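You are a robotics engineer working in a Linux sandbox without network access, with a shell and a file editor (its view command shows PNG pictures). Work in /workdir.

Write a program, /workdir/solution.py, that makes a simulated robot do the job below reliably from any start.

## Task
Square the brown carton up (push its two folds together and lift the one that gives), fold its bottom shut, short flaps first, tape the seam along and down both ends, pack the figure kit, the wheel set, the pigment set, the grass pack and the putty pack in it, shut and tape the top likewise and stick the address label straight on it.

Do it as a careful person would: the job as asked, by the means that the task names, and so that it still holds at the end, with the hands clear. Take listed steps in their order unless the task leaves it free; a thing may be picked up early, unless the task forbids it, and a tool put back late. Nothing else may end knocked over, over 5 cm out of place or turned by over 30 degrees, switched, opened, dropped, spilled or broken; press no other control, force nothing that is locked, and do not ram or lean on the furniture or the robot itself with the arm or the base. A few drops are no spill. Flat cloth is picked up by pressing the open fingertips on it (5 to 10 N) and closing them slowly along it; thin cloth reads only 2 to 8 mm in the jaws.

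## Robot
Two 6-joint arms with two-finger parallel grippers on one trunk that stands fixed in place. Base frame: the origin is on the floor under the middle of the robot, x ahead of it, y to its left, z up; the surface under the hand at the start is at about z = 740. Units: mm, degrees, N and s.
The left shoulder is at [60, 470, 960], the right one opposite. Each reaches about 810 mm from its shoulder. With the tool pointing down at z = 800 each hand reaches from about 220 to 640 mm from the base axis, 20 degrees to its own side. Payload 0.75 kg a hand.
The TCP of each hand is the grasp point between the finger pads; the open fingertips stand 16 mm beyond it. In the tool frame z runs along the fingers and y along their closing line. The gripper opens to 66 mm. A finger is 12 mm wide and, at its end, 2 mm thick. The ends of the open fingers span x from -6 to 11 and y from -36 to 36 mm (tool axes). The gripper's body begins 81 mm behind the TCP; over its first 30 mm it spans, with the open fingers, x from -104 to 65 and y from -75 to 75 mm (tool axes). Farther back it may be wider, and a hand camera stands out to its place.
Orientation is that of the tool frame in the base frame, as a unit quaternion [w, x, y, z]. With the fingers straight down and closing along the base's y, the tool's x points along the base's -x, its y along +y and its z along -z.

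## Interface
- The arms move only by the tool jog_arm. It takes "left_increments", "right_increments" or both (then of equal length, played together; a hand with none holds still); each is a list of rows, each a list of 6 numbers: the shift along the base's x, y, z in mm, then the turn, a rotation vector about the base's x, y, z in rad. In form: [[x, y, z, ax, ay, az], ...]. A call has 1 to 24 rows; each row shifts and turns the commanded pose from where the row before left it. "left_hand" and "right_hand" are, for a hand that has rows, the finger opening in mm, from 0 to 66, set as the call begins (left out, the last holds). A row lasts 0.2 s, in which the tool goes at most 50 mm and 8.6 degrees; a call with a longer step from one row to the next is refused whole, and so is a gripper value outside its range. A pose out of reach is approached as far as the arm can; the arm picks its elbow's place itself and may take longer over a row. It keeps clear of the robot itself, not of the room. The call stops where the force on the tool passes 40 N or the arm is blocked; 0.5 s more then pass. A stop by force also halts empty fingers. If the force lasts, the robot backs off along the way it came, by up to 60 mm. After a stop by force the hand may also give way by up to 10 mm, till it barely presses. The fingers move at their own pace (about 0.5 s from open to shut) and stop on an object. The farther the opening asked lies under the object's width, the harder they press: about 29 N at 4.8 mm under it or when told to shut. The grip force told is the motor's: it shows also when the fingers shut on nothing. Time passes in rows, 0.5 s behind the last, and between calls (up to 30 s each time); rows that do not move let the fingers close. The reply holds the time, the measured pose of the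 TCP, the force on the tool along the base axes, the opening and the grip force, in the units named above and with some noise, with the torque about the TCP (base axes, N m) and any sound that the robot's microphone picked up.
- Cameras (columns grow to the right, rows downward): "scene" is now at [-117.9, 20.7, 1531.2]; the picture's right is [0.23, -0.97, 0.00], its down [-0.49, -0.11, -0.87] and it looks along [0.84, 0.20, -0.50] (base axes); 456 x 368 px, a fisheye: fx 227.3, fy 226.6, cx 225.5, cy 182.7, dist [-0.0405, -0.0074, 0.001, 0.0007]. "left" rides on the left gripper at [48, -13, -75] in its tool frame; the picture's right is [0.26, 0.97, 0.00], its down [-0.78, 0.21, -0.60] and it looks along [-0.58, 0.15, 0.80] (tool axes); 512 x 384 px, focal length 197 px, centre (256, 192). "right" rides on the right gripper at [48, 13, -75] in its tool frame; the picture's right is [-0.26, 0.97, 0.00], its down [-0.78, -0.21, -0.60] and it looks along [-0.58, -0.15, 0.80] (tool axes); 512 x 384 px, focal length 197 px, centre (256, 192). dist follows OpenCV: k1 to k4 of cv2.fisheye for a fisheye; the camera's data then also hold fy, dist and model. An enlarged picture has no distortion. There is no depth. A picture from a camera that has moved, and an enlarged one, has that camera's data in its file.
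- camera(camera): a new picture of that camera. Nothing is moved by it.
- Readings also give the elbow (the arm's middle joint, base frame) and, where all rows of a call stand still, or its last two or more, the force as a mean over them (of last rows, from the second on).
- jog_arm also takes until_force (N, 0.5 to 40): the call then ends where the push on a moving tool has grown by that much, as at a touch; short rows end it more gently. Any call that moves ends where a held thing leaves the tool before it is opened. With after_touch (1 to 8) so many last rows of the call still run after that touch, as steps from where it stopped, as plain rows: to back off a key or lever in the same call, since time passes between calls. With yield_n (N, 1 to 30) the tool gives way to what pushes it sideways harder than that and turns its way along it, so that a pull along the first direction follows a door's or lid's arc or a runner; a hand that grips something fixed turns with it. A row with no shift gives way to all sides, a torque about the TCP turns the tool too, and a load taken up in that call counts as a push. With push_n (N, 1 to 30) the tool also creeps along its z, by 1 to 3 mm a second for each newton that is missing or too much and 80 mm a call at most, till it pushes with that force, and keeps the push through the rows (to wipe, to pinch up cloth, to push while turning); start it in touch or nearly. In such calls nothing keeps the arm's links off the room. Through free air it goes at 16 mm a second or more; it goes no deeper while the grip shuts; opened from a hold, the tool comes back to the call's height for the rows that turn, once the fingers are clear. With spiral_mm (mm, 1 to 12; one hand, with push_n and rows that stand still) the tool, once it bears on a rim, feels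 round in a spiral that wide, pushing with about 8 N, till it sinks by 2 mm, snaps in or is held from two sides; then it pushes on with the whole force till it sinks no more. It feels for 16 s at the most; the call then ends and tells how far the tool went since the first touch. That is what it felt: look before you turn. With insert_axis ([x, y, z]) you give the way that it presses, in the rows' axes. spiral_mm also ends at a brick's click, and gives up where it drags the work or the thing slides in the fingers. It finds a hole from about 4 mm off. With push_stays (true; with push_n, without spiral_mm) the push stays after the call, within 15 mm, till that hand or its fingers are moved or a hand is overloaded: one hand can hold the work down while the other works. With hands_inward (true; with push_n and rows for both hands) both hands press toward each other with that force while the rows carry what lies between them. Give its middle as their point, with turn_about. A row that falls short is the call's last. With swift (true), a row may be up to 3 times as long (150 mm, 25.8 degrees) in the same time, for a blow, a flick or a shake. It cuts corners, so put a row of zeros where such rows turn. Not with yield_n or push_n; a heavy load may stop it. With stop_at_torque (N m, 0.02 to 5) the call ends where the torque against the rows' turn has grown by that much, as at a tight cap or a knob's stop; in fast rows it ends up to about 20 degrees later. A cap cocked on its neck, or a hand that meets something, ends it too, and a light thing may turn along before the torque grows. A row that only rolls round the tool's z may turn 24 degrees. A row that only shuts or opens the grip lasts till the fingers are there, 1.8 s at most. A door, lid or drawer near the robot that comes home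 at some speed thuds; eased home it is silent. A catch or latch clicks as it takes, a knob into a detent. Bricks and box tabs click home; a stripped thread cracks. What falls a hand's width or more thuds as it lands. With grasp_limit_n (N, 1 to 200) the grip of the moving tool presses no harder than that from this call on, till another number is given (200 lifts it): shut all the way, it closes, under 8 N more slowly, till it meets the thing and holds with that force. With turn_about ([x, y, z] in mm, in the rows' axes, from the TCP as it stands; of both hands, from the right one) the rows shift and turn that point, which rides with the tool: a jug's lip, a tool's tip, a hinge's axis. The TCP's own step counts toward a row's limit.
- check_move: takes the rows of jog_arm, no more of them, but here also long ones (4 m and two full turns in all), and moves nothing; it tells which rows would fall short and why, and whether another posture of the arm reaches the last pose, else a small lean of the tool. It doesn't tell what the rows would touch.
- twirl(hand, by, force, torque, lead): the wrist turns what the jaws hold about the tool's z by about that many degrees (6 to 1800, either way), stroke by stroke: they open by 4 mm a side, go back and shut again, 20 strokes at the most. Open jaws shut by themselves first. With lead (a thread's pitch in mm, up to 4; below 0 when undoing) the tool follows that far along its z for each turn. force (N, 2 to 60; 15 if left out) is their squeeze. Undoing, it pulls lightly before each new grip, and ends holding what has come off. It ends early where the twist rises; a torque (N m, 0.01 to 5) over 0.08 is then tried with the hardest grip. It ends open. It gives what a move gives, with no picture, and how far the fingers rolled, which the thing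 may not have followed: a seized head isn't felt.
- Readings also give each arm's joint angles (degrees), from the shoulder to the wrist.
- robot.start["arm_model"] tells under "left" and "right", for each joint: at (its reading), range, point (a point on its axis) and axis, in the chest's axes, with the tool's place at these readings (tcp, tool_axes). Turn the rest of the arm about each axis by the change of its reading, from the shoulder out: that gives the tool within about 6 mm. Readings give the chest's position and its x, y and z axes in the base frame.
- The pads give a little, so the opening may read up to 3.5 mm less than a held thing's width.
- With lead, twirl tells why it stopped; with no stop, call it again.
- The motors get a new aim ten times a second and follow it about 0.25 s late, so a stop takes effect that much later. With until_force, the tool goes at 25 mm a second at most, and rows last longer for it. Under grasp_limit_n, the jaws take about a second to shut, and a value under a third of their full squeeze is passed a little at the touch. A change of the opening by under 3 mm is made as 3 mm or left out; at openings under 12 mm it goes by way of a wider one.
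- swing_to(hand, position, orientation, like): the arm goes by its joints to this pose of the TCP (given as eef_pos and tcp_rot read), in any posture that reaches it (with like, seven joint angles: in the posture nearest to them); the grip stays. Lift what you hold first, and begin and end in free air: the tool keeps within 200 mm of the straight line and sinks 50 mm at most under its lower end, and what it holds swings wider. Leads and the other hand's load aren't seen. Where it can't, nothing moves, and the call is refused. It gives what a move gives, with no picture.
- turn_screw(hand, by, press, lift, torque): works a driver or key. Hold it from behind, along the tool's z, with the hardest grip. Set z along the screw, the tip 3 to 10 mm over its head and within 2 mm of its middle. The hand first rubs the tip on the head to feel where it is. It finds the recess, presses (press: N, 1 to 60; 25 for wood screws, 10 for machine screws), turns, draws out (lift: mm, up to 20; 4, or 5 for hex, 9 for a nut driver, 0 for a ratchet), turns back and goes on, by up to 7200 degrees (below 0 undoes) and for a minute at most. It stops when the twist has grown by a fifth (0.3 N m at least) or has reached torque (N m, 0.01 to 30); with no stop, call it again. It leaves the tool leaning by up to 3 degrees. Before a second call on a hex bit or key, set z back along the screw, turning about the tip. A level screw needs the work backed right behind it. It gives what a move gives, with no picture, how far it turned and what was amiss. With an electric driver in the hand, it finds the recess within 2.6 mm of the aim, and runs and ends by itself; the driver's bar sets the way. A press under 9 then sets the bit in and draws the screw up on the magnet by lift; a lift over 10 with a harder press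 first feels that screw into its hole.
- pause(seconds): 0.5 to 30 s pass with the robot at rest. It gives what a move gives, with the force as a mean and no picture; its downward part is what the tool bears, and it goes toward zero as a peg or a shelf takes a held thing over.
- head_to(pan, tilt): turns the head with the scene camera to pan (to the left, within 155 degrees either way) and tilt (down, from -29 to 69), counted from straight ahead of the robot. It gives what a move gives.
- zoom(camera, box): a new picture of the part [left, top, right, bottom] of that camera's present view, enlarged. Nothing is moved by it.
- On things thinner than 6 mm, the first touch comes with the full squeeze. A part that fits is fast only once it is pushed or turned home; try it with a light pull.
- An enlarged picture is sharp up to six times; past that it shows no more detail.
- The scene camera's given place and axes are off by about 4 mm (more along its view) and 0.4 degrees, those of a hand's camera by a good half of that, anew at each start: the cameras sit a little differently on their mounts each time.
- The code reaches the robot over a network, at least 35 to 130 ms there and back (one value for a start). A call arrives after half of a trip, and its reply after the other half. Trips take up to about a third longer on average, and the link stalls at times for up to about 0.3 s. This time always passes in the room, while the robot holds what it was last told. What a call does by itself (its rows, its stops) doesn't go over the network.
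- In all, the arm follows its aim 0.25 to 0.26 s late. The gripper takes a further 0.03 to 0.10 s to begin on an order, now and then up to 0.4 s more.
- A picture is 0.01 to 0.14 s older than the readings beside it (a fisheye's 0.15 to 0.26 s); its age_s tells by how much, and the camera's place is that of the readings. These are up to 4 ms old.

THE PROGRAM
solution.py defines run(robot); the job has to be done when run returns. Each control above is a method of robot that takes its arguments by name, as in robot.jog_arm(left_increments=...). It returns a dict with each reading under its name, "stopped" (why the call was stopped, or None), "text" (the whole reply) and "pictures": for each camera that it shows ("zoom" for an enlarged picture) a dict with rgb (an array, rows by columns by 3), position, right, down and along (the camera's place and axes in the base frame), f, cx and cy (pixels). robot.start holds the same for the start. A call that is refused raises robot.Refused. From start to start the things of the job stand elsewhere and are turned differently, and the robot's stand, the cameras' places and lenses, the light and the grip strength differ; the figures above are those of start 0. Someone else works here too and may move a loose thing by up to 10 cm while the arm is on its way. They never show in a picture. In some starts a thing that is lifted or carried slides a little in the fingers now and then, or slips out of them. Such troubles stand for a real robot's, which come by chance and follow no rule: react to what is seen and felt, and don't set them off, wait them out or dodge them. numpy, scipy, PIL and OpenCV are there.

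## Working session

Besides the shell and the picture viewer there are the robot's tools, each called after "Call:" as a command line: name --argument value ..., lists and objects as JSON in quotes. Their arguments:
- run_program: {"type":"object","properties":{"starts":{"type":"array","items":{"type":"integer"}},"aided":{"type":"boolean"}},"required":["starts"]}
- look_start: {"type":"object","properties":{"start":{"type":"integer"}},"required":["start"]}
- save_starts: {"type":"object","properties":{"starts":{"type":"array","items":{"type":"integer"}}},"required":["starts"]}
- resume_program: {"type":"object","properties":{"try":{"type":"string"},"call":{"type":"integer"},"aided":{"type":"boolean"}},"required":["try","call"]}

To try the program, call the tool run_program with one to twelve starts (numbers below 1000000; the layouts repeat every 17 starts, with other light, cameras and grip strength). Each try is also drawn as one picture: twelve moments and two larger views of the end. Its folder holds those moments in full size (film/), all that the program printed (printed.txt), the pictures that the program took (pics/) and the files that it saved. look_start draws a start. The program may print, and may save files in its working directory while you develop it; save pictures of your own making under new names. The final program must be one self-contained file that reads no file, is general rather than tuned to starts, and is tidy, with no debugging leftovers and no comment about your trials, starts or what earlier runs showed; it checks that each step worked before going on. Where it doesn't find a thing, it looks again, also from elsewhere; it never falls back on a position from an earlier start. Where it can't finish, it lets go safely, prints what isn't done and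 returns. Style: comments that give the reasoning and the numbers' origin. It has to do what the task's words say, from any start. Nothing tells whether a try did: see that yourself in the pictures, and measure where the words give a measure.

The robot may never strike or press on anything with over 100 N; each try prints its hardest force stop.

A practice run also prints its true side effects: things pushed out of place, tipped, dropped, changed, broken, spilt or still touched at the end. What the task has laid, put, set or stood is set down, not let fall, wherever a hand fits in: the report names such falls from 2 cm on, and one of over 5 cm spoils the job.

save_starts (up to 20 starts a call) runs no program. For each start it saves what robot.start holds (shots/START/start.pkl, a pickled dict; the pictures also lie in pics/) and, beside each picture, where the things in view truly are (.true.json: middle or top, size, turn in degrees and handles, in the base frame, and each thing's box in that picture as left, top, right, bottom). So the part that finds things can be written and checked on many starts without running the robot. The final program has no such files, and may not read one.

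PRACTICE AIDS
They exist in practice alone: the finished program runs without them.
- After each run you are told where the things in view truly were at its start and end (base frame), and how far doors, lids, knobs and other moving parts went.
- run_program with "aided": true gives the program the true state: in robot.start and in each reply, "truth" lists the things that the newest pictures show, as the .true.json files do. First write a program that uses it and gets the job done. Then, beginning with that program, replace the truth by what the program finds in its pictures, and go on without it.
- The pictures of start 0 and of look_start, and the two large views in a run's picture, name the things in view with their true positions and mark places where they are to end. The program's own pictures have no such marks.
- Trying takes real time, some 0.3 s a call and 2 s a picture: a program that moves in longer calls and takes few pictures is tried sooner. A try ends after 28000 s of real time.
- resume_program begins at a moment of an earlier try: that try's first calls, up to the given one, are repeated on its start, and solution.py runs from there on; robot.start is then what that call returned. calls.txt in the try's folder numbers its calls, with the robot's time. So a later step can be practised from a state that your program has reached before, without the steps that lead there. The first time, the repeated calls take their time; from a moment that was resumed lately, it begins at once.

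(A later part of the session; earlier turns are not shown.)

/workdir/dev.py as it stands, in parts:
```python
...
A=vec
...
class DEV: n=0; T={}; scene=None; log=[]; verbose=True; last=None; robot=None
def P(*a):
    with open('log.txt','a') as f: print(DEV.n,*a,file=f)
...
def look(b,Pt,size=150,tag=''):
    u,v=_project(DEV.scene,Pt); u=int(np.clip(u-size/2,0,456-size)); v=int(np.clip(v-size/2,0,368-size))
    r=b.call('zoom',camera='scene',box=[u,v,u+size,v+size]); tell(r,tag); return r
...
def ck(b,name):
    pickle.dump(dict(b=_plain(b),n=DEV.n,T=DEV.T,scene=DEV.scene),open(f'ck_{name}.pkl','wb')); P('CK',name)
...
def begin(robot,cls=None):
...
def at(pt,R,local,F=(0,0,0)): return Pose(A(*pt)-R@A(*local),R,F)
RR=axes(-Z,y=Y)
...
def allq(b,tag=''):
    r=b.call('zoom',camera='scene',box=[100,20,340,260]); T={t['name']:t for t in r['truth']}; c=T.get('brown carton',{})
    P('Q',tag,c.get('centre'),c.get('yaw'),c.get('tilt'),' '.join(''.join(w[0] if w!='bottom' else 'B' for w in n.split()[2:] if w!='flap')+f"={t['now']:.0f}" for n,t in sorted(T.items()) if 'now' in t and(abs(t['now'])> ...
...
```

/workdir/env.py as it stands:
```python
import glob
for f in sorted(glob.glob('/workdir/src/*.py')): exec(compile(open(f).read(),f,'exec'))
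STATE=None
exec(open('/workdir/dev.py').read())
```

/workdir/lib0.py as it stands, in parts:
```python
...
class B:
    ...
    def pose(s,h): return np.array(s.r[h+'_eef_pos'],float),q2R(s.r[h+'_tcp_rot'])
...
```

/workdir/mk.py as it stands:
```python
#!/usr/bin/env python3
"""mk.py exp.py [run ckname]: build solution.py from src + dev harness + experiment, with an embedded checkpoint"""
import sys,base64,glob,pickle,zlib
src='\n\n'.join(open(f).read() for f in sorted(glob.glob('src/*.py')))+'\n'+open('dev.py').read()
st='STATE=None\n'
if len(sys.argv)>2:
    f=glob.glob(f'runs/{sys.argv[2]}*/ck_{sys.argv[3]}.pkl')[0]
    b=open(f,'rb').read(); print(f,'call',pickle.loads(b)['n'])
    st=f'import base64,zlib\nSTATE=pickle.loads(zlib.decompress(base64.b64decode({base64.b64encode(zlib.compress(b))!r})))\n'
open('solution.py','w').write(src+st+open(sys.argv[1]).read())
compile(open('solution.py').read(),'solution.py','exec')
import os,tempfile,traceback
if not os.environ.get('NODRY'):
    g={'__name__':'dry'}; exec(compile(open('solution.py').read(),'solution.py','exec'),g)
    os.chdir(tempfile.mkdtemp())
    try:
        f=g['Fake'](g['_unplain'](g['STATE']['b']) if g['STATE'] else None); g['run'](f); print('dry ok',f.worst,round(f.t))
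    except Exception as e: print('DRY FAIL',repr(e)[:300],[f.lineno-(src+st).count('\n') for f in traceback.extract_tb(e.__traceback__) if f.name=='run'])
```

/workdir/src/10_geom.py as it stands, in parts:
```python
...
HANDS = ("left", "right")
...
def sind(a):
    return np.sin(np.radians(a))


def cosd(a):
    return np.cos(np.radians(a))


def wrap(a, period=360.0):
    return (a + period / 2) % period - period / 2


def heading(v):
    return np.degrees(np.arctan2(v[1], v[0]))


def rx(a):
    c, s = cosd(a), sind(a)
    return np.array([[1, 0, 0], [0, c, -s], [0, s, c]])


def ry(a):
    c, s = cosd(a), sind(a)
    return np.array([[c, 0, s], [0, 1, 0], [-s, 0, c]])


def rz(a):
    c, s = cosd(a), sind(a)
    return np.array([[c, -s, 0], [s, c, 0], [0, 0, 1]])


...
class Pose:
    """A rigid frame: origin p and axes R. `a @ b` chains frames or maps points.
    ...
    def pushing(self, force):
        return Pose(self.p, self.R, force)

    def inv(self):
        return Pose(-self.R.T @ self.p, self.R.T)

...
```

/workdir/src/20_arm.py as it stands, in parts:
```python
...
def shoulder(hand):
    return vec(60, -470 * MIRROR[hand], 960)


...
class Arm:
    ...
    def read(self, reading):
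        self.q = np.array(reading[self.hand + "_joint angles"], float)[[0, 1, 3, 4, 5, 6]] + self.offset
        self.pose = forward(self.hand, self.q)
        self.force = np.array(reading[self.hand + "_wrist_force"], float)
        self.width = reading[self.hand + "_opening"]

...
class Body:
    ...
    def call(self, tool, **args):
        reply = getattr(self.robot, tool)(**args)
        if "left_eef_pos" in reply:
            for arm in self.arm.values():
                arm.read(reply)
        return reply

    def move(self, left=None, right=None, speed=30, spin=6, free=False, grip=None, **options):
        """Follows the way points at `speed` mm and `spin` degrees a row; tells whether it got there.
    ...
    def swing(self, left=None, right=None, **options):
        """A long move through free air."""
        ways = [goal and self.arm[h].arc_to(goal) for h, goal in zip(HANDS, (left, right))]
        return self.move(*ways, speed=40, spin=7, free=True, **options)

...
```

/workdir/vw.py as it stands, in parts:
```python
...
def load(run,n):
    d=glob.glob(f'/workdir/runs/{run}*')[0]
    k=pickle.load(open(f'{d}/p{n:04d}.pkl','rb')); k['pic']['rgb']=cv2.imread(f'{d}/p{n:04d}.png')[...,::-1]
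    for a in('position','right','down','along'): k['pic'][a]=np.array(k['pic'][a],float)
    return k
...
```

Call:
resume_program --try "060_start0" --call 235 --aided true

```text
start 0: the program ran to its end; ended at 482 s after 32 calls; force stops 0; side effects: none; picture: runs/064_start0/film.png
truly, at the start (base frame, mm): brown carton middle [365.0, -65.0, 742.0], turned -90.0 degrees; figure kit middle [318.0, 117.0, 753.0], turned 177.0 degrees; brown carton inside top [325.0, -65.0, 818.0], turned -90.0 degrees; wheel set middle [320.0, 228.0, 755.0], turned 90.0 degrees; pigment set middle [486.0, 243.0, 757.0], turned -48.0 degrees; grass pack middle [476.0, 85.0, 752.0], turned -24.0 degrees; putty pack middle [620.0, 138.0, 754.0], turned 61.0 degrees; address label middle [580.0, -10.0, 815.0], turned -90.0 degrees; brown carton back bottom flap middle [281.0, -215.0, 751.0], turned to 0.0 degrees (shut 90.0, open 0.0); brown carton back wall middle [365.0, -215.0, 751.0], turned to 178.0 degrees (shut 90.0, open 0.0); brown carton front bottom flap middle [281.0, -65.0, 742.0], turned to 0.0 degrees (shut 90.0, open 0.0); brown carton left bottom flap middle [285.0, -30.0, 748.0], turned to 0.0 degrees (shut 90.0, open 0.0); brown carton left wall middle [365.0, -30.0, 748.0], turned to 2.0 degrees (shut 90.0, open 0.0); brown carton back top flap middle [449.0, -215.0, 751.0], turned to 0.0 degrees (shut 90.0, open 0.0); brown carton front top flap middle [449.0, -65.0, 742.0], turned to 0.0 degrees (shut 90.0, open 0.0); brown carton left top flap middle [445.0, -30.0, 748.0], turned to 0.0 degrees (shut 90.0, open 0.0)
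truly, at the end (base frame, mm): brown carton middle [253.0, -59.0, 787.0], turned 87.0 degrees; figure kit middle [315.0, 118.0, 753.0], turned 176.0 degrees; wheel set middle [320.0, 228.0, 755.0], turned 90.0 degrees; pigment set middle [486.0, 243.0, 757.0], turned -48.0 degrees; grass pack middle [476.0, 85.0, 752.0], turned -24.0 degrees; putty pack middle [620.0, 138.0, 754.0], turned 61.0 degrees; address label middle [580.0, -10.0, 815.0], turned -90.0 degrees; brown carton right top flap middle [335.0, 51.0, 868.0], turned to 0.0 degrees (shut 90.0, open 0.0); brown carton left top flap middle [324.0, -172.0, 868.0], turned to 0.2 degrees (shut 90.0, open 0.0); brown carton right wall middle [336.0, 51.0, 788.0], turned to 87.9 degrees (shut 90.0, open 0.0); brown carton left wall middle [324.0, -172.0, 788.0], turned to 87.9 degrees (shut 90.0, open 0.0); brown carton front top flap middle [253.0, -59.0, 871.0], turned to 0.3 degrees (shut 90.0, open 0.0); brown carton back top flap middle [406.0, -62.0, 872.0], turned to 1.3 degrees (shut 90.0, open 0.0); brown carton right bottom flap middle [335.0, 13.0, 746.0], turned to 89.9 degrees (shut 90.0, open 0.0); brown carton left bottom flap middle [325.0, -134.0, 746.0], turned to 89.9 degrees (shut 90.0, open 0.0); brown carton back wall middle [407.0, -62.0, 788.0], turned to 92.1 degrees (shut 90.0, open 0.0)
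truly, parts that move: brown carton back bottom flap turns from 90 (shut) to 0 (open) degrees: 0 at the start, 0 to 89.9 on the way, 89.8 at the end; brown carton back wall turns from 90 (shut) to 0 (open) degrees: 178 at the start, 92.1 to 178 on the way, 92.1 at the end; brown carton front bottom flap turns from 90 (shut) to 0 (open) degrees: 0 at the start, 0 to 90.3 on the way, 90.2 at the end; brown carton left bottom flap turns from 90 (shut) to 0 (open) degrees: 0 at the start, 0 to 90 on the way, 89.9 at the end; brown carton left wall turns from 90 (shut) to 0 (open) degrees: 2 at the start, 2 to 87.9 on the way, 87.9 at the end; brown carton back top flap turns from 90 (shut) to 0 (open) degrees: 0 at the start, 0 to 1.3 on the way, 1.3 at the end; brown carton front top flap turns from 90 (shut) to 0 (open) degrees: 0 at the start, 0 to 0.5 on the way, 0.3 at the end; brown carton left top flap turns from 90 (shut) to 0 (open) degrees: 0 at the start, 0 to 0.2 on the way, 0.2 at the end
```

```bash
cd /workdir; ./S 4 400
```

```text
/workdir/runs/064_start0/
238 l [263  51 894] e [ 2.2  0.8 -1. ] [0 0 1] F [-3  4  1] o 66.0 q [67 19 99 -9 50 31]
238 r [ 392 -130  891] e [-1.1  0.1 -4.6] [0 0 0] F [10  4 -2] o 66.0 q [  39   30   81   16   73 -105]
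239 l [321  52 896] e [0.7 0.6 0.1] [0 0 1] F [-7 13 -1] o 65.7 q [ 56  23  92   6  51 -22]
239 r [ 327 -170  892] e [-2.2  1.6 -3. ] [-1  0  1] F [10  6 -3] o 66.0 q [ 42  12 109  17  54 -73]
241 carton [319. -63.] -31.0 241 241
242 T  C[385, -103, 861] yaw59 tilt90 In[319, -63, 901] bB=90 bw=92 fB=90 lB=90 lw=88 rB=90 rt=-0 rw=88
244 l [319  50 896] e [2.2 1.6 0.1] [0 0 1] F [-6 14  0] o 65.7 q [ 56  23  92   6  51 -22]
244 r [ 321 -174  896] e [-0.2  0.6  0.8] [0 0 0] F [ -7 -11   1] o 66.0 q [ 42  10 111  16  53 -71]
245 l [269  37 895] e [ 3.   2.8 -0.6] [0 0 1] F [-5 15 -1] o 66.0 q [67 21 95 -7 50 26]
245 r [ 382 -154  895] e [-2.6  0.7 -0.3] [0 0 1] F [ -9 -10  -1] o 66.0 q [  38   25   89   16   69 -104]
247 carton [320. -64.] -2.0 247 247
253 Q 20 [345.0, -68.0, 861.0] 88.0 90 bB=89.8 fB=90.2 lB=89.9 lt=-0.0 lw=87.9 rB=89.9 rt=0.0 rw=87.9
255 carton [268. -65.] -2.0 255 255
256 l [272  65 858] e [-0.7 -1.  -0.4] [0 0 0] F [3 4 2] o 65.4 q [ 44  31 130 127  66  15]
256 r [ 263 -195  858] e [-0.9  0.9 -0.4] [0 0 0] F [ 2 -5  2] o 65.7 q [ 22  27 149 113  77   4]
258 Q  [406.0, -61.0, 906.0] 92.0 90 bB=90 fB=90 lB=90 lw=88 rB=90
258 l [333  70 901] e [-2.  -0.9 -5.3] [0 0 0] F [-2  8 -8] o 65.7 q [ 37  27 122 116  61  28]
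258 r [ 333 -190  904] e [-1.6  0.8 -2. ] [0 1 0] F [-2 -7 -8] o 65.7 q [ 17  21 135 101  72  25]
259 l [335  69 903] e [-2.1 -0.8 -1.5] [0 0 0] F [-7 10  5] o 65.7 q [ 36  34 122 124  76 -70]
259 r [ 336 -189  905] e [-1.6  0.5 -0.5] [-1  0  0] F [-6 -8  5] o 65.7 q [ 16  29 134 105  84 -72]
260 T  C[325, -60, 982] yaw89 tilt177 In[287, -63, 904] bB=90 fB=90 lB=90 lt=-0 lw=88 rB=90 rt=0 rw=88
261 l [333  68 907] e [-2.  -1.2 -3.9] [0 0 0] F [ 8  1 -8] o 65.7 q [  37   26  122  116   60 -151]
261 r [ 333 -189  908] e [-1.9  1.1 -2.3] [-1  0 -1] F [ 8 -6 -9] o 65.7 q [  18   19  135  101   70 -154]
262 T  C[254, -59, 922] yaw87 tilt122 bB=90 bw=92 fB=90 lB=90 lt=-0 lw=88 rB=90 rt=0 rw=88
264 Q  [252.0, -60.0, 788.0] 87.0 90 bB=90 fB=90 lB=90 lw=88 rB=90
264 l [333  69 797] e [-2.3 -1.1 -1.7] [ 0 -1  0] F [-5 14  7] o 65.7 q [  37   44  118  122   65 -165]
264 r [ 333 -188  798] e [-2.2  1.2 -0.4] [-1  0 -1] F [ -4 -10   6] o 65.7 q [  18   40  131  107   71 -172]
266 Q  [253.0, -59.0, 787.0] 87.0 90 bt=1 lB=90 lw=88 rB=90
267 T  C[253, -59, 787] yaw87 tilt90 bt=1 bw=92 ft=0 lB=90 lt=0 lw=88 rB=90 rt=0 rw=88
267 CK a
```

View /workdir/v/a.png

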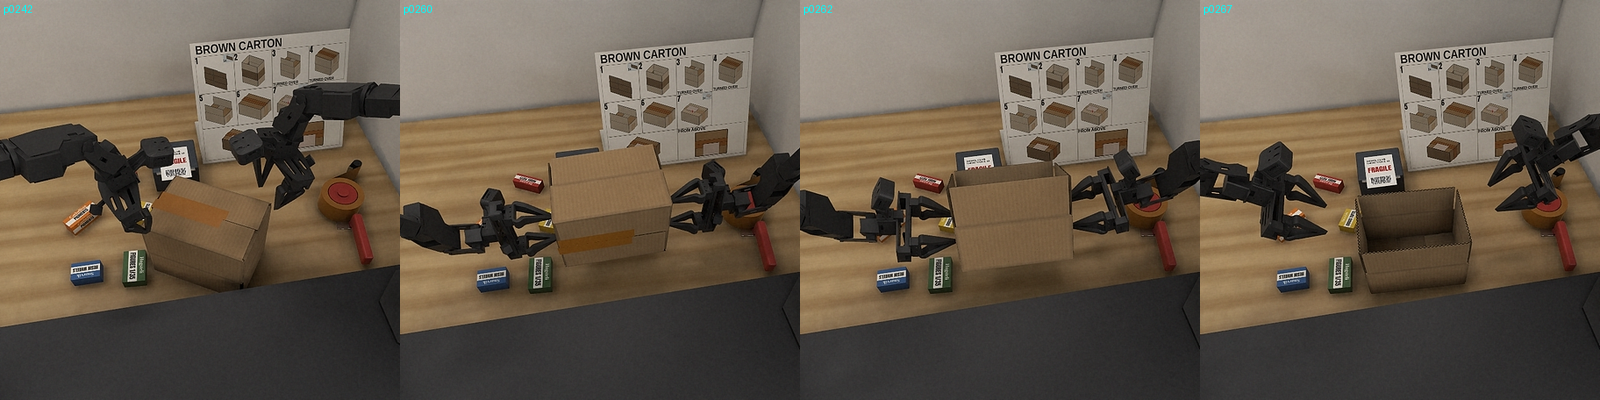

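```bash
cd /workdir
tail -32 runs/045*/solution.py; tail -25 runs/047*/solution.py
```

```text
        r=dict(stopped=None,text='',truth=[],pictures={k:dict(s.start['pictures']['scene']) for k in('scene','zoom','left','right')})
        for h in HANDS:
            x,y,z,w=Rotation.from_matrix(s.pose[h].R).as_quat(); q=s.q[h]
            r.update({h+'_tcp_rot':[w,x,y,z],h+'_eef_pos':s.pose[h].p,h+'_joint angles':np.insert(q,2,0),h+'_wrist_force':[0,0,0],h+'_ft_torque':[0,0,0],h+'_opening':20})
        return r
    def jog_arm(s,**kw):
        for h in HANDS:
            for row in kw.get(h+'_increments') or []:
                s.pose[h]=s.pose[h].nudged(np.r_[row[:3],np.degrees(row[3:])]); q=inverse(h,s.pose[h],s.q[h])
                w=s.worst.setdefault(h,dict(slack=99,pitch=99,jump=0))
                w['slack']=min(w['slack'],round(slack(q))); w['pitch']=min(w['pitch'],round(abs(q[4]))); w['jump']=max(w['jump'],round(abs(q-s.q[h]).max())); s.q[h]=q
        s.t+=.5+.2*max(len(kw.get(h+'_increments') or []) for h in HANDS)
        return s.reply()
    def __getattr__(s,n): return lambda **kw: s.reply()
def allq(b,tag=''):
    r=b.call('zoom',camera='scene',box=[100,20,340,260]); T={t['name']:t for t in r['truth']}; c=T.get('brown carton',{})
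    P('Q',tag,c.get('centre'),c.get('yaw'),c.get('tilt'),' '.join(''.join(w[0] if w!='bottom' else 'B' for w in n.split()[2:] if w!='flap')+f"={t['now']:.0f}" for n,t in sorted(T.items()) if 'now' in t and(abs(t['now'])>.9) and n[13:] not in('back wall','right wall')))
import base64,zlib
STATE=pickle.loads(zlib.decompress(base64.b64decode(b'eJytWXtUFNcZX2QRRVLI0VIsiusjR6yBkGOqHkOdERSiNIAvEIMuAzu7s+uyu+zO8lRZExGwo9EyHovxgY2mpCpiQ4Qo7WxpK4mGhBifgSC+1ijNgTSaY1JNOzv33mWHfXrM/LEz9873fff3/b7vfvfeWYt015wJEuHawMYwAXms/RYkl+drTSwjTdQrSlkmkDAWCP1SLamk7U9UIBO4gO9kpBShU7BUMCOljWq+HaEzFxhK4+T5eiMZV2DW0mrCaCR4G6FyI5mv15loozmfZmtZJkiQZJlgnQKI1LKpkko2iYdQxS5jY1IDUkdWslQYE6SgSw2kXWWEci5bUw3eBjIBCWxaWtqS//GX8JMqodm8mqR4y7kbfRd673NUaRhz+Ew/Jmk+XTkn8QH3Id7SFvxcI2e5VVXb3byY+4eO/W/F785hLK/GBBSy1M+oZ+0IqLHO40eKR6UmuB1zlv0yLcGVwrUQF9q1GfieOv7KXgTas5JBuzQHF8aUGvQmErIpzbA/MwEGNzAC+cb0mqRIwUZ/ERgkOcva+TF//ZMBxgKWudNMDdwi6L7S8dKbr/9w4QTX+3DXrZ7eAa56X9Dk9rBj3L2JH+kzsmyc5tBYzfNfnsQMYZN/++JpGxf9YubJuE4bltsfcysndjOHrz24c5rJxgljBSn1xnzSC1KJh8uubfatLrBUd5cTHPz4EQaUI4CjQcVqBU2xKXhGtl1qDyNVGAmVh+hF8bEB2oMYut+/dqOHvXWYG9aP2sDFkYVylZ7QejDLg4xv7d1LVlQtwXsvbjl7L30h/tXj76817M7AG67FflYbvggPPRi1UkEm42Tj2s97WlDIBaNCyKlYKs49BTzoSMPg/pLYziL8x0N/T313RpZV83VdxNo2EGvq194ifburbnP7tuPcOz+PbP68b4C7Cdsz36ssq91q40I2tbdeSj+JzYDtsy9XKPfX27BHC4LSXs5paOsEbYEGKsE9Qr8mBcwCSxu4N8F7uBVkgdRE6mh/qLgglcT+9UgRfiSAWj/mrSzr1HWJE9huf6go/TN78Gh3E1dwZETigesD3MR5+unfZB/lts1pu70qycZVv27Gi/rfx46mH7tMn7dxO6evOn/wpg3bUXBq+czFm7i6bFOKKsc7FT7Tnc93o1pFIVdHUyFUJTXGc7paIp+5u/eTYKulKTl9174HHP7BypcOdIXj08Z2NHa293FbH5/tXbr9Ehec1P77s23nATiZ5zwFUGbD0hSCC80+Obhb0kH/O8m4MNlClwFaZ/qIi8NrWREw1KUB5civFI2yyR/O/PAEpp2rabzZM4BF1t2I4JKOY4qeP6m2G2xYbGPxwkkHWrieXx1umnHAhkXum3SnotmGWbSJIW+3lXJvdVTtNzBPGRcqyUelnRWIwwLEgYIkA64t4UuPRbBDpfpfdTzcRVWHWuY5jOOn6DS3ps/Gq1dUTv3P+tH4lX9tuDL+Czk+asrVGWsWpePrdzYcC2aTcUnFp3WhETCM2X5Mrx1hRNX5KUX4pthJq2ee0zxBpekElQWrB5UG64HtF0Blwb6zCJWGex62P4WVJiLp2ZFn2xsSuvyoNAVDdSQB1pEEUR2hCv3wkdhR9v7sa2Zcm7X7jZw7GuuWedHzJJ/54+P8wPdyJbrj2BdnJNMnfzmA1aad2nSm7gQ29eGPp1VnbFhH2crCT7a2cD+Mey0ubLENk9/suLpTYcOavt6WXbGsFIu/cnrixe6nLSF8EQnQsakqJmCFsA8LzTPqi3WyfMJI63VgZ6YjCvj9g/gFMzKfr7FGkl3DxqTghV2CxRQrYQUP+NavhAeSr8XqMii1zgJfZiKpcAmUCiwlitkUaxZ4we/41FqaTV3NhCj1elpO6w3yMmCjBtlgVgFVqjdVZebl1CqzkZStU4NieFPUQ90WdE1NUHcNMlJVDY3cEQRWSmD/EvQwDwKk7qbgSvBM3UuVUP2CfJUM2Rl0BjPWmSmZWmdSK0iIyu0rJpB3ELhXtAMSmVeP/IwRQdQgZATuQIZoA6OPLqZIUiszkYgJpw5IBI2MaB1E/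EE0SgbqT0aS852IyLR4JKI63JmIMQa1qoBPEycwoi4IZ2Mu1Nahh6oGEZxMhGLBsAfB+1c8x6U6XpQkKiNhMskMRP46lCROPRDMBivUXYkjMBYRmFcRhkXoYa4TmLlekqRPBMZgpulSERinHgjmDUQI4QCzQwRmOQrUfAQmwSlQaV4ChcQEMM8QCoWR5JnQEnmkFuIZ1gkhvQ4tWKehEWtKxJBQfw7EJpE48eOaOzUGZAfxLECaKJopeTwpsjw9TesLZEotYYAQfQhByOUQiFWBoG2D854Jtp8xtaSJn31AFBJupRCx26F3BBNUoC/iJZkg2mzU2U+wRInaJKhxLSG/Mbx9OSSFG5QM85kJMqiL9PQw6w4gqIoxgTq9vQAGg+0BM9pEmWm53kDqgGamC5cCSRGu/hcTWhRAT28RLS5oUNHWRAfwRRj6qZHxDbsCGnvoAYPukpopUAYvq4dGDV3DjU4LEGq/TdgVap5DGh5cixaBVxr1fM1wTQBfUtBV1/UJZYAmSsAhSBmhW9bVSMoRfPeMYCjumEvchxhxHRsFHTDCfSDsAPf4ZESc7PbPJT5nhIsQ5KNoEGJajiNMua58lMRDqdccUj74GGgcV3Y9pTGF+1vr0v7K6FZ3fBQjqwtR2jFzRRmy4qp/fES4uuox+YfeQgZcUfwEyV/eB40udjEKk3+8f6790nXm8lsER5zRlsybmHiDVg4jODTXqzPAgK4l0EW0CuaGtxKINdsDP67czVQQl0AX66jswxKIXQXTwa8SuMrMRLmpAO648ionJms9mrF5uYiBeA9kbWzyJOqVrM2QLB/rRZkBWbcMBwLIQmp+kZU4PK+ESeE7r8RiYqqKwyFCx2ao2uCBKldRtLHyurQihhy11j1VrtZr6kVUWZ6EqrVmJtRIKmQ0YSBlKrP4HCR6IaajpB6iKA9HdIyCKJzOQSZYe3D4pcSxp3Scg+DeCp2DJK7noKGN3KAHvo0oNctlw7AQvIdjh6+wwocknyusqxRaUaArVi0ajQEHT9GKQqN1h0JRYqDnHlYUDq0omJcVxYysGnKRVfGKkvWtsKvyWXZ/4cZXpyXF42vEgWQ4jp9gTSnMgEb1luFGn2xNiXKD3nny8w56FYFOupKNZrxzoF2lHJP9KbYOrlbRJAdcIBVfXJiZIBM/bYVDOTPKoDepabVe5+Ffgyj00W45YQUfOmOswke71N3wXwPwDdazduaBI8euyM9wj6vud1/eNMAhMOCzvYKn3Itya3Rl/9LWe9zeWX9snvOwHfsuJufN9gd98N8SQqvXufuDAmlvbbp+d9df+rCui5n/fuF0C1ezIPd215R+oB2gZFNwrRostyPyS+wtUJr4VinfUl4S/GVGKO0t7XJwNpEq1CZ37krBmLKp3d9v1LQd4o7yThelb+QevfvN+VfzMrCOU63bRg4mgz/F+Iqv4A+VTLBSbaLIUr6uBhEqUm7iNwAflVx4/O3JZLM57v/MwiBF')))
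def run(robot):
    b=begin(robot); L,R=b.arm['left'],b.arm['right']; DEV.verbose=False
    TP=A(2.5,0,16); C=Pose((361,-150,0),rz(-5))
    def st(tag): allq(b,tag); P('   tips',C.inv()@(L.pose@TP),C.inv()@(R.pose@TP),L.force,R.force)
    def sf(phi,r=62,off=7,tilt=45,F=0,G=0):
        return [(C@at((0,s*(110-r*sind(phi)+off*cosd(phi)),903+r*cosd(phi)+off*sind(phi)),rx(-tilt*s)@rz(90*s)@RR,TP)).pushing(C.R@A(0,-s*(F*cosd(phi)-G*sind(phi)),-F*sind(phi)-G*cosd(phi))) for s in(1,-1)]
    def go(*ws,**kw): return b.move(left=[w[0] for w in ws],right=[w[1] for w in ws],**kw)
    go(sf(80,30,6,35,F=4),sf(90,30,6,30,F=8),speed=5); st(90)
    go(*[sf(p,30,5,25,F=8) for p in(100,110,120)],speed=3); st(120)
    go(*[sf(p,30,4,24,F=8) for p in(128,135)],speed=3); st(135); look(b,A(360,-150,900),170); ck(b,'a')
    up=lambda:go(*[sf(p,30,5,25) for p in(120,105,90,75,60)],speed=4)
    dn=lambda:go(*[sf(p,30,4,25,F=8) for p in(75,90,105,120,128,135)],speed=4)
    up(); st('rel'); dn(); st('dn'); up(); st('rel2'); dn(); b.call('pause',seconds=25); st('dwell'); up(); st('rel3'); ck(b,'b')
                w['slack']=min(w['slack'],round(slack(q))); w['pitch']=min(w['pitch'],round(abs(q[4]))); w['jump']=max(w['jump'],round(abs(q-s.q[h]).max())); s.q[h]=q
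        s.t+=.5+.2*max(len(kw.get(h+'_increments') or []) for h in HANDS)
        return s.reply()
    def __getattr__(s,n): return lambda **kw: s.reply()
def allq(b,tag=''):
    r=b.call('zoom',camera='scene',box=[100,20,340,260]); T={t['name']:t for t in r['truth']}; c=T.get('brown carton',{})
    P('Q',tag,c.get('centre'),c.get('yaw'),c.get('tilt'),' '.join(''.join(w[0] if w!='bottom' else 'B' for w in n.split()[2:] if w!='flap')+f"={t['now']:.0f}" for n,t in sorted(T.items()) if 'now' in t and(abs(t['now'])>.9) and n[13:] not in('back wall','right wall')))
import base64,zlib
STATE=pickle.loads(zlib.decompress(base64.b64decode(b'eJytWXtUE1caT3iIolR8lFJfJ231LN1WxdfKIjqDrKJkVXzAqqc2TMhjgiETkgkQqRpbKaCDtWXY+mjXR9VTbXVZQcSV42SRo9XWyqr1AT4QH/igB92VHlfLcSdz742ZvN11/sjM3Pnud3/f7/vu796Z2MIqJw6RCMdyNo6RKlnHKVyhyNabWSZsKqWyskwoYcoV2sP0ag3tuCJDmdBkvpEJIwmDiiUjmDDapOPvYwyWXKN1lCKbMqlH5Vr0tI4wmQjeRx+FSZ1NGcy0yZJNsxUsEy5YskyEQQVMKli5pJhN4SGUsPPYOLlU3qOYJfsy4SraalQ7uoRoEtiyUvA0lJEmsbNnz057xh/Cj1xCs8qylHjb922t564+4khrX2bnsfuYpOZw8cSpXdx3+MH6iBH7ONvNkoqWmpncUQP7dOXa7zGW78ZI81jyFbKfAwE5wHX8WPGo5BCvY27ayB+vy3HhvGgafuoH/mDScIFY2xh8nOOoSAftl7NwYcwwI2VWQzbD0h3XjNToBUYof/ObspRYjeMYVYAL511yu3AOKQfOpPO89ZSHfiz0nWFPL2yzjKnmOqUnH0a1dXKNt7vamn7ZwbX3DNHWdXdwF5dPWLu56QD2VHmzU7KmmVPq7d9m7GnGcFnUjpMbC7GGXy998HPMz5wwVriGMmWr/SCV+DgcvS3Bdn8bsjfWLrA37iwcvECnokk2FU/XO8g8xYSpTITWR/YG87kB3h5wbmcsY1plI3u03Xlf9dtna1sbDoBReuQptBSh9+GWBxl/9NSc3NUj5PjF6oqKmSf+gCeN+xSjmtPwnjW1qvriMXjnv/Zu036ajp9+eiy+XzNKueBUSDk5khzlnQIedOwsyZHUya8W4JEri4aXkXL7+zdHxo+dAnJNTvCX6QF37sf8NaGG2/VqbM3Z1k7uk9DTp5tbtnM3kjIqE252cFGrGurOz6nFnoRPSzz3sJmbv2Fiwcg+LdjglJE7eh75sl5zYWS8VQIyTSZ5RxjUpAhQBWFmtYEOhooPT7yBtQ/lqRj/zZE2Ms2+acs/G9fbg6EiNmldZb/dNVzvgd3xe290crs3R1bd+h3LRT2+d0WyqYMbfeYd0/uNNdjui8rpRYmXuewnjxsPT7qMSVZah/RTfsblXC5vn1vb4ZeKgOXO17tJpyVRqL3ISLKY7O27XG2xUXe/+DHCbquaPqfyyy4OP5QxfktTND58wPF9pxpauTXdJ6/OXXeei0hp+Oxk/RkATua7TsHkSQSTSdLKCapxewlQkduT4CSbCc5ZiwGt7wTIizPq6Hzg6M8Gu6Bt8cHkZcMTrVrx+gFskUYeeuhaJ/bojQvTphzdihWkvXZ6UlsHVrVyJ/nKnlqucVBW/51dzdijBTlXHvRqwVrnHOx/7W0LFzL29PFrAUo0YF7IFN8dBRnfeIkTQvqhAwP3Q+3CgGm89NgEP6T8hVXHQ4XQWXA9z3caB+36nK1MSsS3tl/hDLGd3IH+bb0b7yzBv/tLRkbiV5PwVXOzuqjKmXjT3sIJyVqYxkVBTK/qZ8l1DZH5+BTZ9dorOw0voDQDgdJgW4DSYKuB0mB3gNJg3TZBabhuoDTYQqg0M853D8korEjSBaE0uQHTmBdEjKP7bouZHJePK7gxyhl/M9jrCeri9n8EE2NYSQ7bVrIfUz3bfEbxUydWXT1/Yf7i/Vhp36R33z3VgUlnbjm0bXMdl9Mnpvz341uw8j8qqm/ZWrCvh01cdXTGNuytFXuu/njt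/5UQXkSkBlZuZaQLhH1YH6WJKjDIsgkTTRnAzsxA5PL7B/EDpkc2r7EmNbuEjUvF87YKHlPtBKjeVHzNHeFCzWuxbhm0WooeZtrhRbQEWoVaiQI21f4n8IDf8en0NCtfzERqKIpW0JRRsQz4KEM+mIWgK3lVbrXwdjqtxaSWLdUBMbwhaiFvCX3NVbDvEuSkpBQ6aRcMMiSwPQ1dJEKA5N1UXAOuyXtyCXlfsC+RIT8PXMEMcGVKpjOYdSo1ROX1ERPKBwjCyzdCIpVZKM44EcQchIzAncgQbWD0XgWkWq2XmdWICZcGSASNnOidRGwQjZKO2qcjyykuRGTafBJRGu1KRG+jTpvLl4kLGFEThLMCxWpAFyVfi+BkIhTJbhdC9DN856U0XlQkWhNhNsuMRPZSVCQuLRDMcjvsm4EjMDYRmFkIwzR0keACJsFPkbSKwBgtNG0VgXFpgWA+QoQQTjDrRWDmo0RNQWCSXBI120+ikJkAJopQqUxqngk9oVTrIR63RgjpQ+jBPhyNWFYohoTa34PYJBIXfjxrp8yI/CCeBUhDRTNFyZMiU1I0TeXKNHrCCCEGMIKQi9Ih5GzEYjmc90yE4x1Trzbzsw+YQgu7FpXBOhgdwYTnUvm8JRNOW0wGxxssUagzC924g5GTjV9diEzlHkjcYmbCjbp8iobe492BIBVjQg2UQwAjwJaK6WUmLbSCMqoNoGemB5cCSTGe8RcQepRAX08RLR5okGjnDJPyIgzjzJHxN44OaOznFxgMV53zJrTBl0GgdqPR3elwqaD9HwubupwRqIeP0IaJwGtMFK8ZngUQyAqGmgeV//n6hCogZ7CAA1i1QqvFiBBn8r0zgqG8Yx55f86I59qIkg4Ywc6CnAdkRFzsjs8lAWeEhxHkIx9FOs9ZiKQnH4WoQJx8MOv984FocE4IL3wUREOvyU4+EkQVsmB+cHzEeIbqs/ifP4UMeKJ4CcVfhMrMuWy6F7/VsdnfFDC0QZ4zl98iOPOMtmT+zMQbNKeuqRCyUiCKfiTQaVqSBbPuRwKxmmXXU/cNLPIyFcQS6OEdyT6UQOyS8EK0KSgJXGhhBntRAG9c+bUTk/VBE8To3ISVxPsga0WVL1O/ZK2GZAVYL5Y5d4M2dyCALNQtKLKmuteVMClcueKnjT8Ln1OnFOAUiYenFdpH+RAPJxfYC4lH2VZoI8wwG+wScIb1MalVMpowqmVai/g1R/RAXBiFW+HoRdEo8p4wHy6vOWYom7gChxezUHLhaw7cOqHXHInna87zfRp8s/CoPBOqvCKZGxaCj3CA+wIqfCcKuIB6WqEFA+bGvhRSgDNZnjmnESat0+ol5NyCpqMRReq+YOwKbkvxmpdYXVYMn48hB544XsKSkQd92Snc3emLLRmDvaAPrINuduJytzxAAaOKRhPdoxo9TZ2z3Z8OOvcL++rm3i8eVudDBz29o1n/v+hggeO7qZkPVHgpZ3oaKbOO1lEGH/8aOD7yCBuS+QT4W0QTZxc+2sk/Bx/e4TdY370zt3yz96LiGNdd8qjlwqpODoEBn+1VfDr8dK4bVnx/bt097otx22smPm7Afol775OGrlb4hwWhpwze/qBAvddUXb9bub8Va/ops2P04YNcWXLWraY374PeUg2biut1YLkNyS503AGC+Tsrf6c5L8TLhGgcd3qwL+MR68zewg0DY8reavnPipz6Hdy3fND5c1Zwv+5+eGaWMh07/ve68h4PpoM/xfiiUPEvlUyERmcm1Va+MMMJrVph5jcAJwrPdf+7drrFMuq/e9UOYA==')))
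def run(robot):
    b=begin(robot); L,R=b.arm['left'],b.arm['right']; DEV.verbose=False
    TP=A(2.5,0,16); C=Pose((359,-147,0),rz(-5))
    def st(tag): allq(b,tag); P('   tips',C.inv()@(L.pose@TP),C.inv()@(R.pose@TP),L.force,R.force)
    def lf(phi,r=60,off=6.5,F=0,G=0):
        return [(C@at((-s*(75-r*sind(phi)+off*cosd(phi)),0,907+r*cosd(phi)+off*sind(phi)),rx(-32*s)@ry(-28*s)@rz(30 if s>0 else -90)@RR,TP)).pushing(C.R@A(s*(F*cosd(phi)-G*sind(phi)),0,-F*sind(phi)-G*cosd(phi))) for s in(1,-1)]
    def go(*ws,**kw): return b.move(left=[w[0] for w in ws],right=[w[1] for w in ws],**kw)
    b.move(left=L.goal+A(0,50,90),right=R.goal+A(0,-50,90),grip={'left':0,'right':0})
    go(lf(0,115,30),lf(0,60,25),free=True); st('by'); ck(b,'a')
    go(lf(0),lf(5,F=3),lf(15,F=5,G=1),speed=5); st(15)
    go(lf(30,F=5.5,G=1),speed=5); st(30)
    go(lf(45,F=6,G=1),lf(60,F=6),speed=5); st(60)
    go(lf(75,F=6),lf(90,F=7),speed=5); st(90); look(b,A(360,-150,900),170); ck(b,'b')
    b.call('pause',seconds=20)
    go(*[lf(p) for p in(75,60,45,30,15)],speed=8); st('rel')
    look(b,A(360,-150,900),170); ck(b,'c')
```

```bash
cd /workdir; cat > e1.py <<'E'
def run(robot):
    b=begin(robot); L,R=b.arm['left'],b.arm['right']; DEV.verbose=False
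    TP=A(2.5,0,16); C=Pose((330,-60,0),rz(-3))
    def st(tag): allq(b,tag); P('   tips',C.inv()@(L.pose@TP),C.inv()@(R.pose@TP),L.force,R.force)
    def lf(phi,r=60,off=-3,F=0,lean=0):
        return [(C@at((-s*(76.7-r*sind(phi)+off*cosd(phi)),0,833.5+r*cosd(phi)+off*sind(phi)),rx(-35*s)@ry(-lean*s)@rz(30 if s>0 else -90)@RR,TP)).pushing(C.R@A(s*F*cosd(phi),0,-F*sind(phi))) for s in(1,-1)]
    def go(*ws,**kw): return b.move(left=[w[0] for w in ws],right=[w[1] for w in ws],**kw)
    b.move(left=L.goal+A(0,0,40),right=R.goal+A(0,0,40),grip={'left':0,'right':0})
    b.swing(*lf(0,115,-18)); go(lf(0,60,-18),free=True); st('in'); look(b,A(330,-60,850),170)
    go(lf(0,60,-10),lf(-10,off=-6,F=-2),lf(-20,F=-3),lf(-30,F=-3),speed=6); st(-30)
    go(lf(-45,F=-4),lf(-60,F=-4),speed=6); st(-60)
    go(lf(-75,F=-4),lf(-90,F=-4),speed=6); st(-90); look(b,A(330,-60,850),170); ck(b,'a')
    go(*[lf(p) for p in(-75,-60,-45,-30,-15)],lf(0,60,-18),speed=8); st('rel')
    go(lf(0,135,-18)); b.call('pause',seconds=20); st('later'); look(b,A(330,-60,850),170); ck(b,'b')
E
python3 mk.py e1.py 064 a
```

```text
runs/064_start0/ck_a.pkl call 267
dry ok {'left': {'slack': 43, 'pitch': 22, 'jump': 6}, 'right': {'slack': 33, 'pitch': 44, 'jump': 7}} 19
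```

Call:
resume_program --try "064_start0" --call 267 --aided true

```text
start 0: the program ran to its end; ended at 524 s after 19 calls; force stops 0; side effects: none; picture: runs/065_start0/film.png
truly, at the start (base frame, mm): brown carton middle [365.0, -65.0, 742.0], turned -90.0 degrees; figure kit middle [318.0, 117.0, 753.0], turned 177.0 degrees; brown carton inside top [325.0, -65.0, 818.0], turned -90.0 degrees; wheel set middle [320.0, 228.0, 755.0], turned 90.0 degrees; pigment set middle [486.0, 243.0, 757.0], turned -48.0 degrees; grass pack middle [476.0, 85.0, 752.0], turned -24.0 degrees; putty pack middle [620.0, 138.0, 754.0], turned 61.0 degrees; address label middle [580.0, -10.0, 815.0], turned -90.0 degrees; brown carton back bottom flap middle [281.0, -215.0, 751.0], turned to 0.0 degrees (shut 90.0, open 0.0); brown carton back wall middle [365.0, -215.0, 751.0], turned to 178.0 degrees (shut 90.0, open 0.0); brown carton front bottom flap middle [281.0, -65.0, 742.0], turned to 0.0 degrees (shut 90.0, open 0.0); brown carton left bottom flap middle [285.0, -30.0, 748.0], turned to 0.0 degrees (shut 90.0, open 0.0); brown carton left wall middle [365.0, -30.0, 748.0], turned to 2.0 degrees (shut 90.0, open 0.0); brown carton back top flap middle [449.0, -215.0, 751.0], turned to 0.0 degrees (shut 90.0, open 0.0); brown carton front top flap middle [449.0, -65.0, 742.0], turned to 0.0 degrees (shut 90.0, open 0.0); brown carton left top flap middle [445.0, -30.0, 748.0], turned to 0.0 degrees (shut 90.0, open 0.0)
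truly, at the end (base frame, mm): brown carton middle [249.0, -54.0, 787.0], turned 85.0 degrees; figure kit middle [315.0, 118.0, 753.0], turned 176.0 degrees; brown carton inside top [325.0, -60.0, 748.0], turned 85.0 degrees; wheel set middle [320.0, 228.0, 755.0], turned 90.0 degrees; pigment set middle [486.0, 243.0, 757.0], turned -48.0 degrees; grass pack middle [476.0, 85.0, 752.0], turned -24.0 degrees; putty pack middle [620.0, 138.0, 754.0], turned 61.0 degrees; address label middle [580.0, -10.0, 815.0], turned -90.0 degrees; brown carton front top flap middle [223.0, -52.0, 862.0], turned to -41.4 degrees (shut 90.0, open 0.0); brown carton back top flap middle [429.0, -64.0, 860.0], turned to -45.3 degrees (shut 90.0, open 0.0); brown carton right top flap middle [334.0, 53.0, 868.0], turned to 1.5 degrees (shut 90.0, open 0.0); brown carton left top flap middle [316.0, -169.0, 868.0], turned to 0.2 degrees (shut 90.0, open 0.0); brown carton back wall middle [402.0, -62.0, 788.0], turned to 92.1 degrees (shut 90.0, open 0.0); brown carton right wall middle [335.0, 54.0, 788.0], turned to 87.9 degrees (shut 90.0, open 0.0); brown carton left wall middle [316.0, -169.0, 788.0], turned to 87.9 degrees (shut 90.0, open 0.0); brown carton front bottom flap middle [287.0, -57.0, 742.0], turned to 90.2 degrees (shut 90.0, open 0.0)
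truly, parts that move: brown carton back bottom flap turns from 90 (shut) to 0 (open) degrees: 0 at the start, 0 to 89.9 on the way, 89.8 at the end; brown carton back wall turns from 90 (shut) to 0 (open) degrees: 178 at the start, 92.1 to 178 on the way, 92.1 at the end; brown carton front bottom flap turns from 90 (shut) to 0 (open) degrees: 0 at the start, 0 to 90.3 on the way, 90.2 at the end; brown carton left bottom flap turns from 90 (shut) to 0 (open) degrees: 0 at the start, 0 to 90 on the way, 89.9 at the end; brown carton left wall turns from 90 (shut) to 0 (open) degrees: 2 at the start, 2 to 87.9 on the way, 87.9 at the end; brown carton back top flap turns from 90 (shut) to 0 (open) degrees: 0 at the start, -89.1 to 1.3 on the way, -45.3 at the end; brown carton front top flap turns from 90 (shut) to 0 (open) degrees: 0 at the start, -79.9 to 0.5 on the way, -41.4 at the end; brown carton left top flap turns from 90 (shut) to 0 (open) degrees: 0 at the start, 0 to 0.2 on the way, 0.2 at the end
```

```bash
cd /workdir; ./S 3 456
```

```text
/workdir/runs/065_start0/
272 Q in [253.0, -59.0, 787.0] 87.0 90 bB=90 bt=1 fB=90 lw=88
272    tips [-59.6  -2.3 896.6] [ 57.5   0.2 894.9] [ 1.3 -2.2  5.3] [2.4 1.1 3.7]
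273 T  C[253, -59, 787] yaw87 tilt90 bB=90 bt=1 bw=92 fB=90 ft=0 lt=0 lw=88 rt=0 rw=88
275 Q -30 [253.0, -57.0, 787.0] 88.0 90 bB=90 bt=-26 fB=90 ft=-27 lw=88
275    tips [-93.5   1.  887.7] [ 97.    4.9 886.9] [ 10.4 -12.1   1.5] [-15.5  -5.4   1.9]
277 Q -60 [253.0, -57.0, 788.0] 88.0 90 bB=90 bt=-54 fB=90 ft=-58 lw=88
277    tips [-118.2    1.1  867.1] [121.5   5.  868.5] [ 6.1 -3.7  7.7] [-13.   -5.    6.4]
278    >> left hand out of reach, approached as far as the arm can: row 6 (row 6: the arm would meet the robot's body; short by 4.0 mm and 0.0 degrees)
279 Q -90 [253.0, -57.0, 787.0] 88.0 90 bB=90 bt=-89 fB=90 ft=-80 lw=88 rt=3
279    tips [-128.2   -0.7  846. ] [132.7   5.7 839.1] [ 1.9  0.2 14.5] [-7.3 -4.4  7.3]
280 T  C[253, -57, 787] yaw88 tilt90 In[330, -60, 748] bB=90 bt=-89 bw=92 fB=90 ft=-80 lt=0 lw=88 rt=3
280 CK a
282 Q rel [249.0, -54.0, 787.0] 85.0 90 bB=90 bt=-45 fB=90 ft=-41 lw=88 rt=2
282    tips [-70.    6.6 875.1] [ 63.5  -6.7 880. ] [-6.1 11.2  0.7] [11.6  7.6 -2.9]
285 Q later [249.0, -54.0, 787.0] 85.0 90 bt=-45 fB=90 ft=-41 lw=88 rt=2
285    tips [-67.9   6.2 952.8] [ 64.   -5.9 961.5] [ 0.8 -2.8 -2.3] [ 2.4  2.8 -2.6]
286 T  C[249, -54, 787] yaw85 tilt90 In[325, -60, 748] bt=-45 bw=92 fB=90 ft=-41 lt=0 lw=88 rt=2 rw=88
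286 CK b
```

View /workdir/v/a.png

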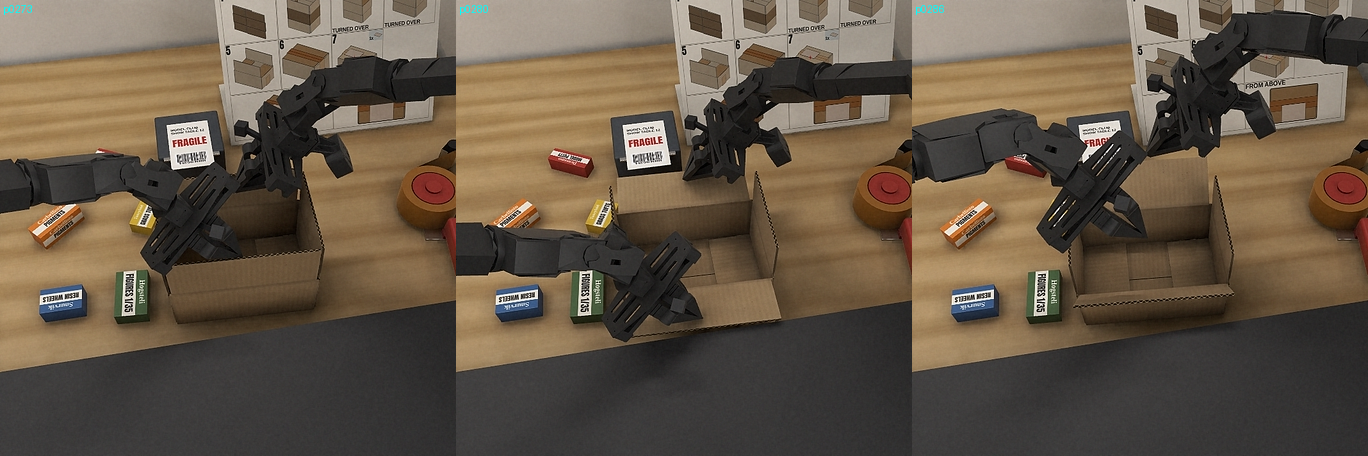

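```bash
cd /workdir
cat > t.py <<'E'
exec(open('env.py').read())
import glob,json
names=['figure kit','wheel set','pigment set','grass pack','putty pack']
for s in range(17):
    T={t['name']:t for t in pickle.load(open(glob.glob(f'runs/02[78]_start{s}/T.pkl')[0],'rb')).values()} if 0 else pickle.load(open(glob.glob(f'runs/02[78]_start{s}/T.pkl')[0],'rb'))
    o=f'{s:2d} '
    for n in names:
        t=T[n]; c=A(*t['centre']); best=None
        for h in HANDS:
            d=c-shoulder(h); r=np.hypot(*d[:2])
            for tl in range(0,80,2):
                w=A(r-200*sind(tl),0,c[2]+12+200*cosd(tl)-960)
                if np.linalg.norm(w)<590: break
            if best is None or tl<best[0]: best=(tl,h[0],wrap(t['yaw']-heading(d),180))
        o+=f"| {c[0]:.0f},{c[1]:4.0f} {best[1]} t{best[0]:2d} a{best[2]:3.0f} "
    c=T['brown carton']; l=T['address label']
    print(o,'|| C',c['centre'][:2],c['yaw'],'L',l['centre'][:2],l['yaw'])
print(T['figure kit']); print(T['address label']); print(T['label feeder']); print(T.get('carton leaflet'))
E
python3 t.py
```

```text
 0 | 318, 117 l t 0 a 51 | 320, 228 l t 0 a-47 | 486, 243 l t 0 a-20 | 476,  85 l t 0 a 19 | 620, 138 l t18 a-88  || C [365.0, -65.0] -90.0 L [580.0, -10.0] -90.0
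 1 | 328, 159 l t 0 a-24 | 406,  25 l t 0 a 59 | 435, 175 l t 0 a 20 | 490,  75 l t 0 a-51 | 569,  68 l t18 a-86  || C [296.0, -192.0] -74.0 L [582.0, -83.0] -117.0
 2 | 249,  28 l t 0 a-30 | 261, 178 l t 0 a 54 | 478,  79 l t 0 a  8 | 377, 104 l t 0 a-82 | 573, 128 l t 8 a-24  || C [418.0, -118.0] -89.0 L [575.0, -58.0] -94.0
 3 | 243, -14 l t 0 a-18 | 332,  34 l t 0 a-29 | 432,  53 l t 0 a-90 | 325, 122 l t 0 a 10 | 542,  16 l t22 a 84  || C [318.0, -208.0] -73.0 L [568.0, -120.0] -108.0
 4 | 270,  82 l t 0 a-28 | 349, 150 l t 0 a 72 | 540,-181 r t 0 a 32 | 538, 175 l t 0 a 26 | 584,  51 l t24 a 51  || C [365.0, -115.0] -90.0 L [580.0, -60.0] -90.0
 5 | 243,  82 l t 0 a-23 | 349,  39 l t 0 a 75 | 449, 112 l t 0 a 41 | 279, 173 l t 0 a 31 | 630, 172 l t16 a-29  || C [423.0, -162.0] -96.0 L [595.0, 38.0] -86.0
 6 | 265, 110 l t 0 a-30 | 634, 166 l t18 a 35 | 586,-171 r t 6 a  4 | 352, 132 l t 0 a-53 | 541, 185 l t 0 a 70  || C [323.0, -80.0] -66.0 L [559.0, -47.0] -91.0
 7 | 262, 137 l t 0 a -9 | 359,  90 l t 0 a-26 | 469,  47 l t 0 a 41 | 362, 203 l t 0 a 20 | 450, 240 l t 0 a-76  || C [379.0, -136.0] -80.0 L [578.0, -18.0] -94.0
 8 | 263,  89 l t 0 a-40 | 348, 100 l t 0 a-52 | 450, 100 l t 0 a 42 | 556, 164 l t 0 a-25 | 514,  17 l t16 a 32  || C [359.0, -152.0] -78.0 L [627.0, -41.0] -91.0
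 9 | 257,  59 l t 0 a-22 | 385, 109 l t 0 a-77 | 473, 222 l t 0 a-68 | 288, 173 l t 0 a-41 | 596, 138 l t12 a-78  || C [433.0, -88.0] -70.0 L [589.0, -21.0] -70.0
10 | 381,  65 l t 0 a-48 | 497, 176 l t 0 a 11 | 281, 237 l t 0 a 14 | 616, 133 l t18 a 24 | 480,  79 l t 0 a 38  || C [351.0, -120.0] -98.0 L [538.0, -34.0] -87.0
11 | 330,  89 l t 0 a 13 | 257, 185 l t 0 a 59 | 410, 255 l t 0 a-62 | 429, 128 l t 0 a 57 | 634,  90 l t30 a 46  || C [405.0, -121.0] -102.0 L [579.0, -36.0] -99.0
12 | 271, 136 l t 0 a-19 | 362,  69 l t 0 a-57 | 367, 155 l t 0 a 56 | 450,  55 l t 0 a-69 | 640, 121 l t26 a 20  || C [314.0, -110.0] -93.0 L [630.0, -46.0] -81.0
13 | 279, 139 l t 0 a 21 | 421, 245 l t 0 a 70 | 341,  44 l t 0 a 33 | 458,  70 l t 0 a-68 | 617,  85 l t26 a-70  || C [385.0, -167.0] -118.0 L [581.0, -35.0] -88.0
14 | 278,  76 l t 0 a 80 | 403, 176 l t 0 a-48 | 259, 215 l t 0 a-28 | 504, 273 l t 0 a-44 | 518, 166 l t 0 a-61  || C [359.0, -111.0] -74.0 L [537.0, 12.0] -79.0
15 | 253, 132 l t 0 a 77 | 395, 213 l t 0 a 63 | 538,  81 l t 8 a-39 | 608, 181 l t10 a 27 | 384,  87 l t 0 a-56  || C [304.0, -99.0] -83.0 L [576.0, -65.0] -90.0
16 | 242, 119 l t 0 a-36 | 432, 258 l t 0 a-51 | 372, 104 l t 0 a-44 | 616, 116 l t22 a 31 | 470, 131 l t 0 a-85  || C [387.0, -84.0] -89.0 L [549.0, 0.0] -97.0
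{'name': 'figure kit', 'centre': [242.0, 119.0, 753.0], 'size': [84.0, 52.0, 26.0], 'yaw': -99.0, 'tilt': 0, 'foot_top_z': [740.0, 766.0], 'n': 8}
{'name': 'address label', 'centre': [549.0, 0.0, 815.0], 'size': [76.0, 114.0, 0.0], 'yaw': -97.0, 'tilt': 0, 'foot_top_z': [814.0, 816.0], 'n': 8}
{'name': 'label feeder', 'centre': [575.0, -4.0, 777.0], 'size': [120.0, 118.0, 75.0], 'yaw': -97.0, 'tilt': 0, 'foot_top_z': [740.0, 815.0]}
None
```

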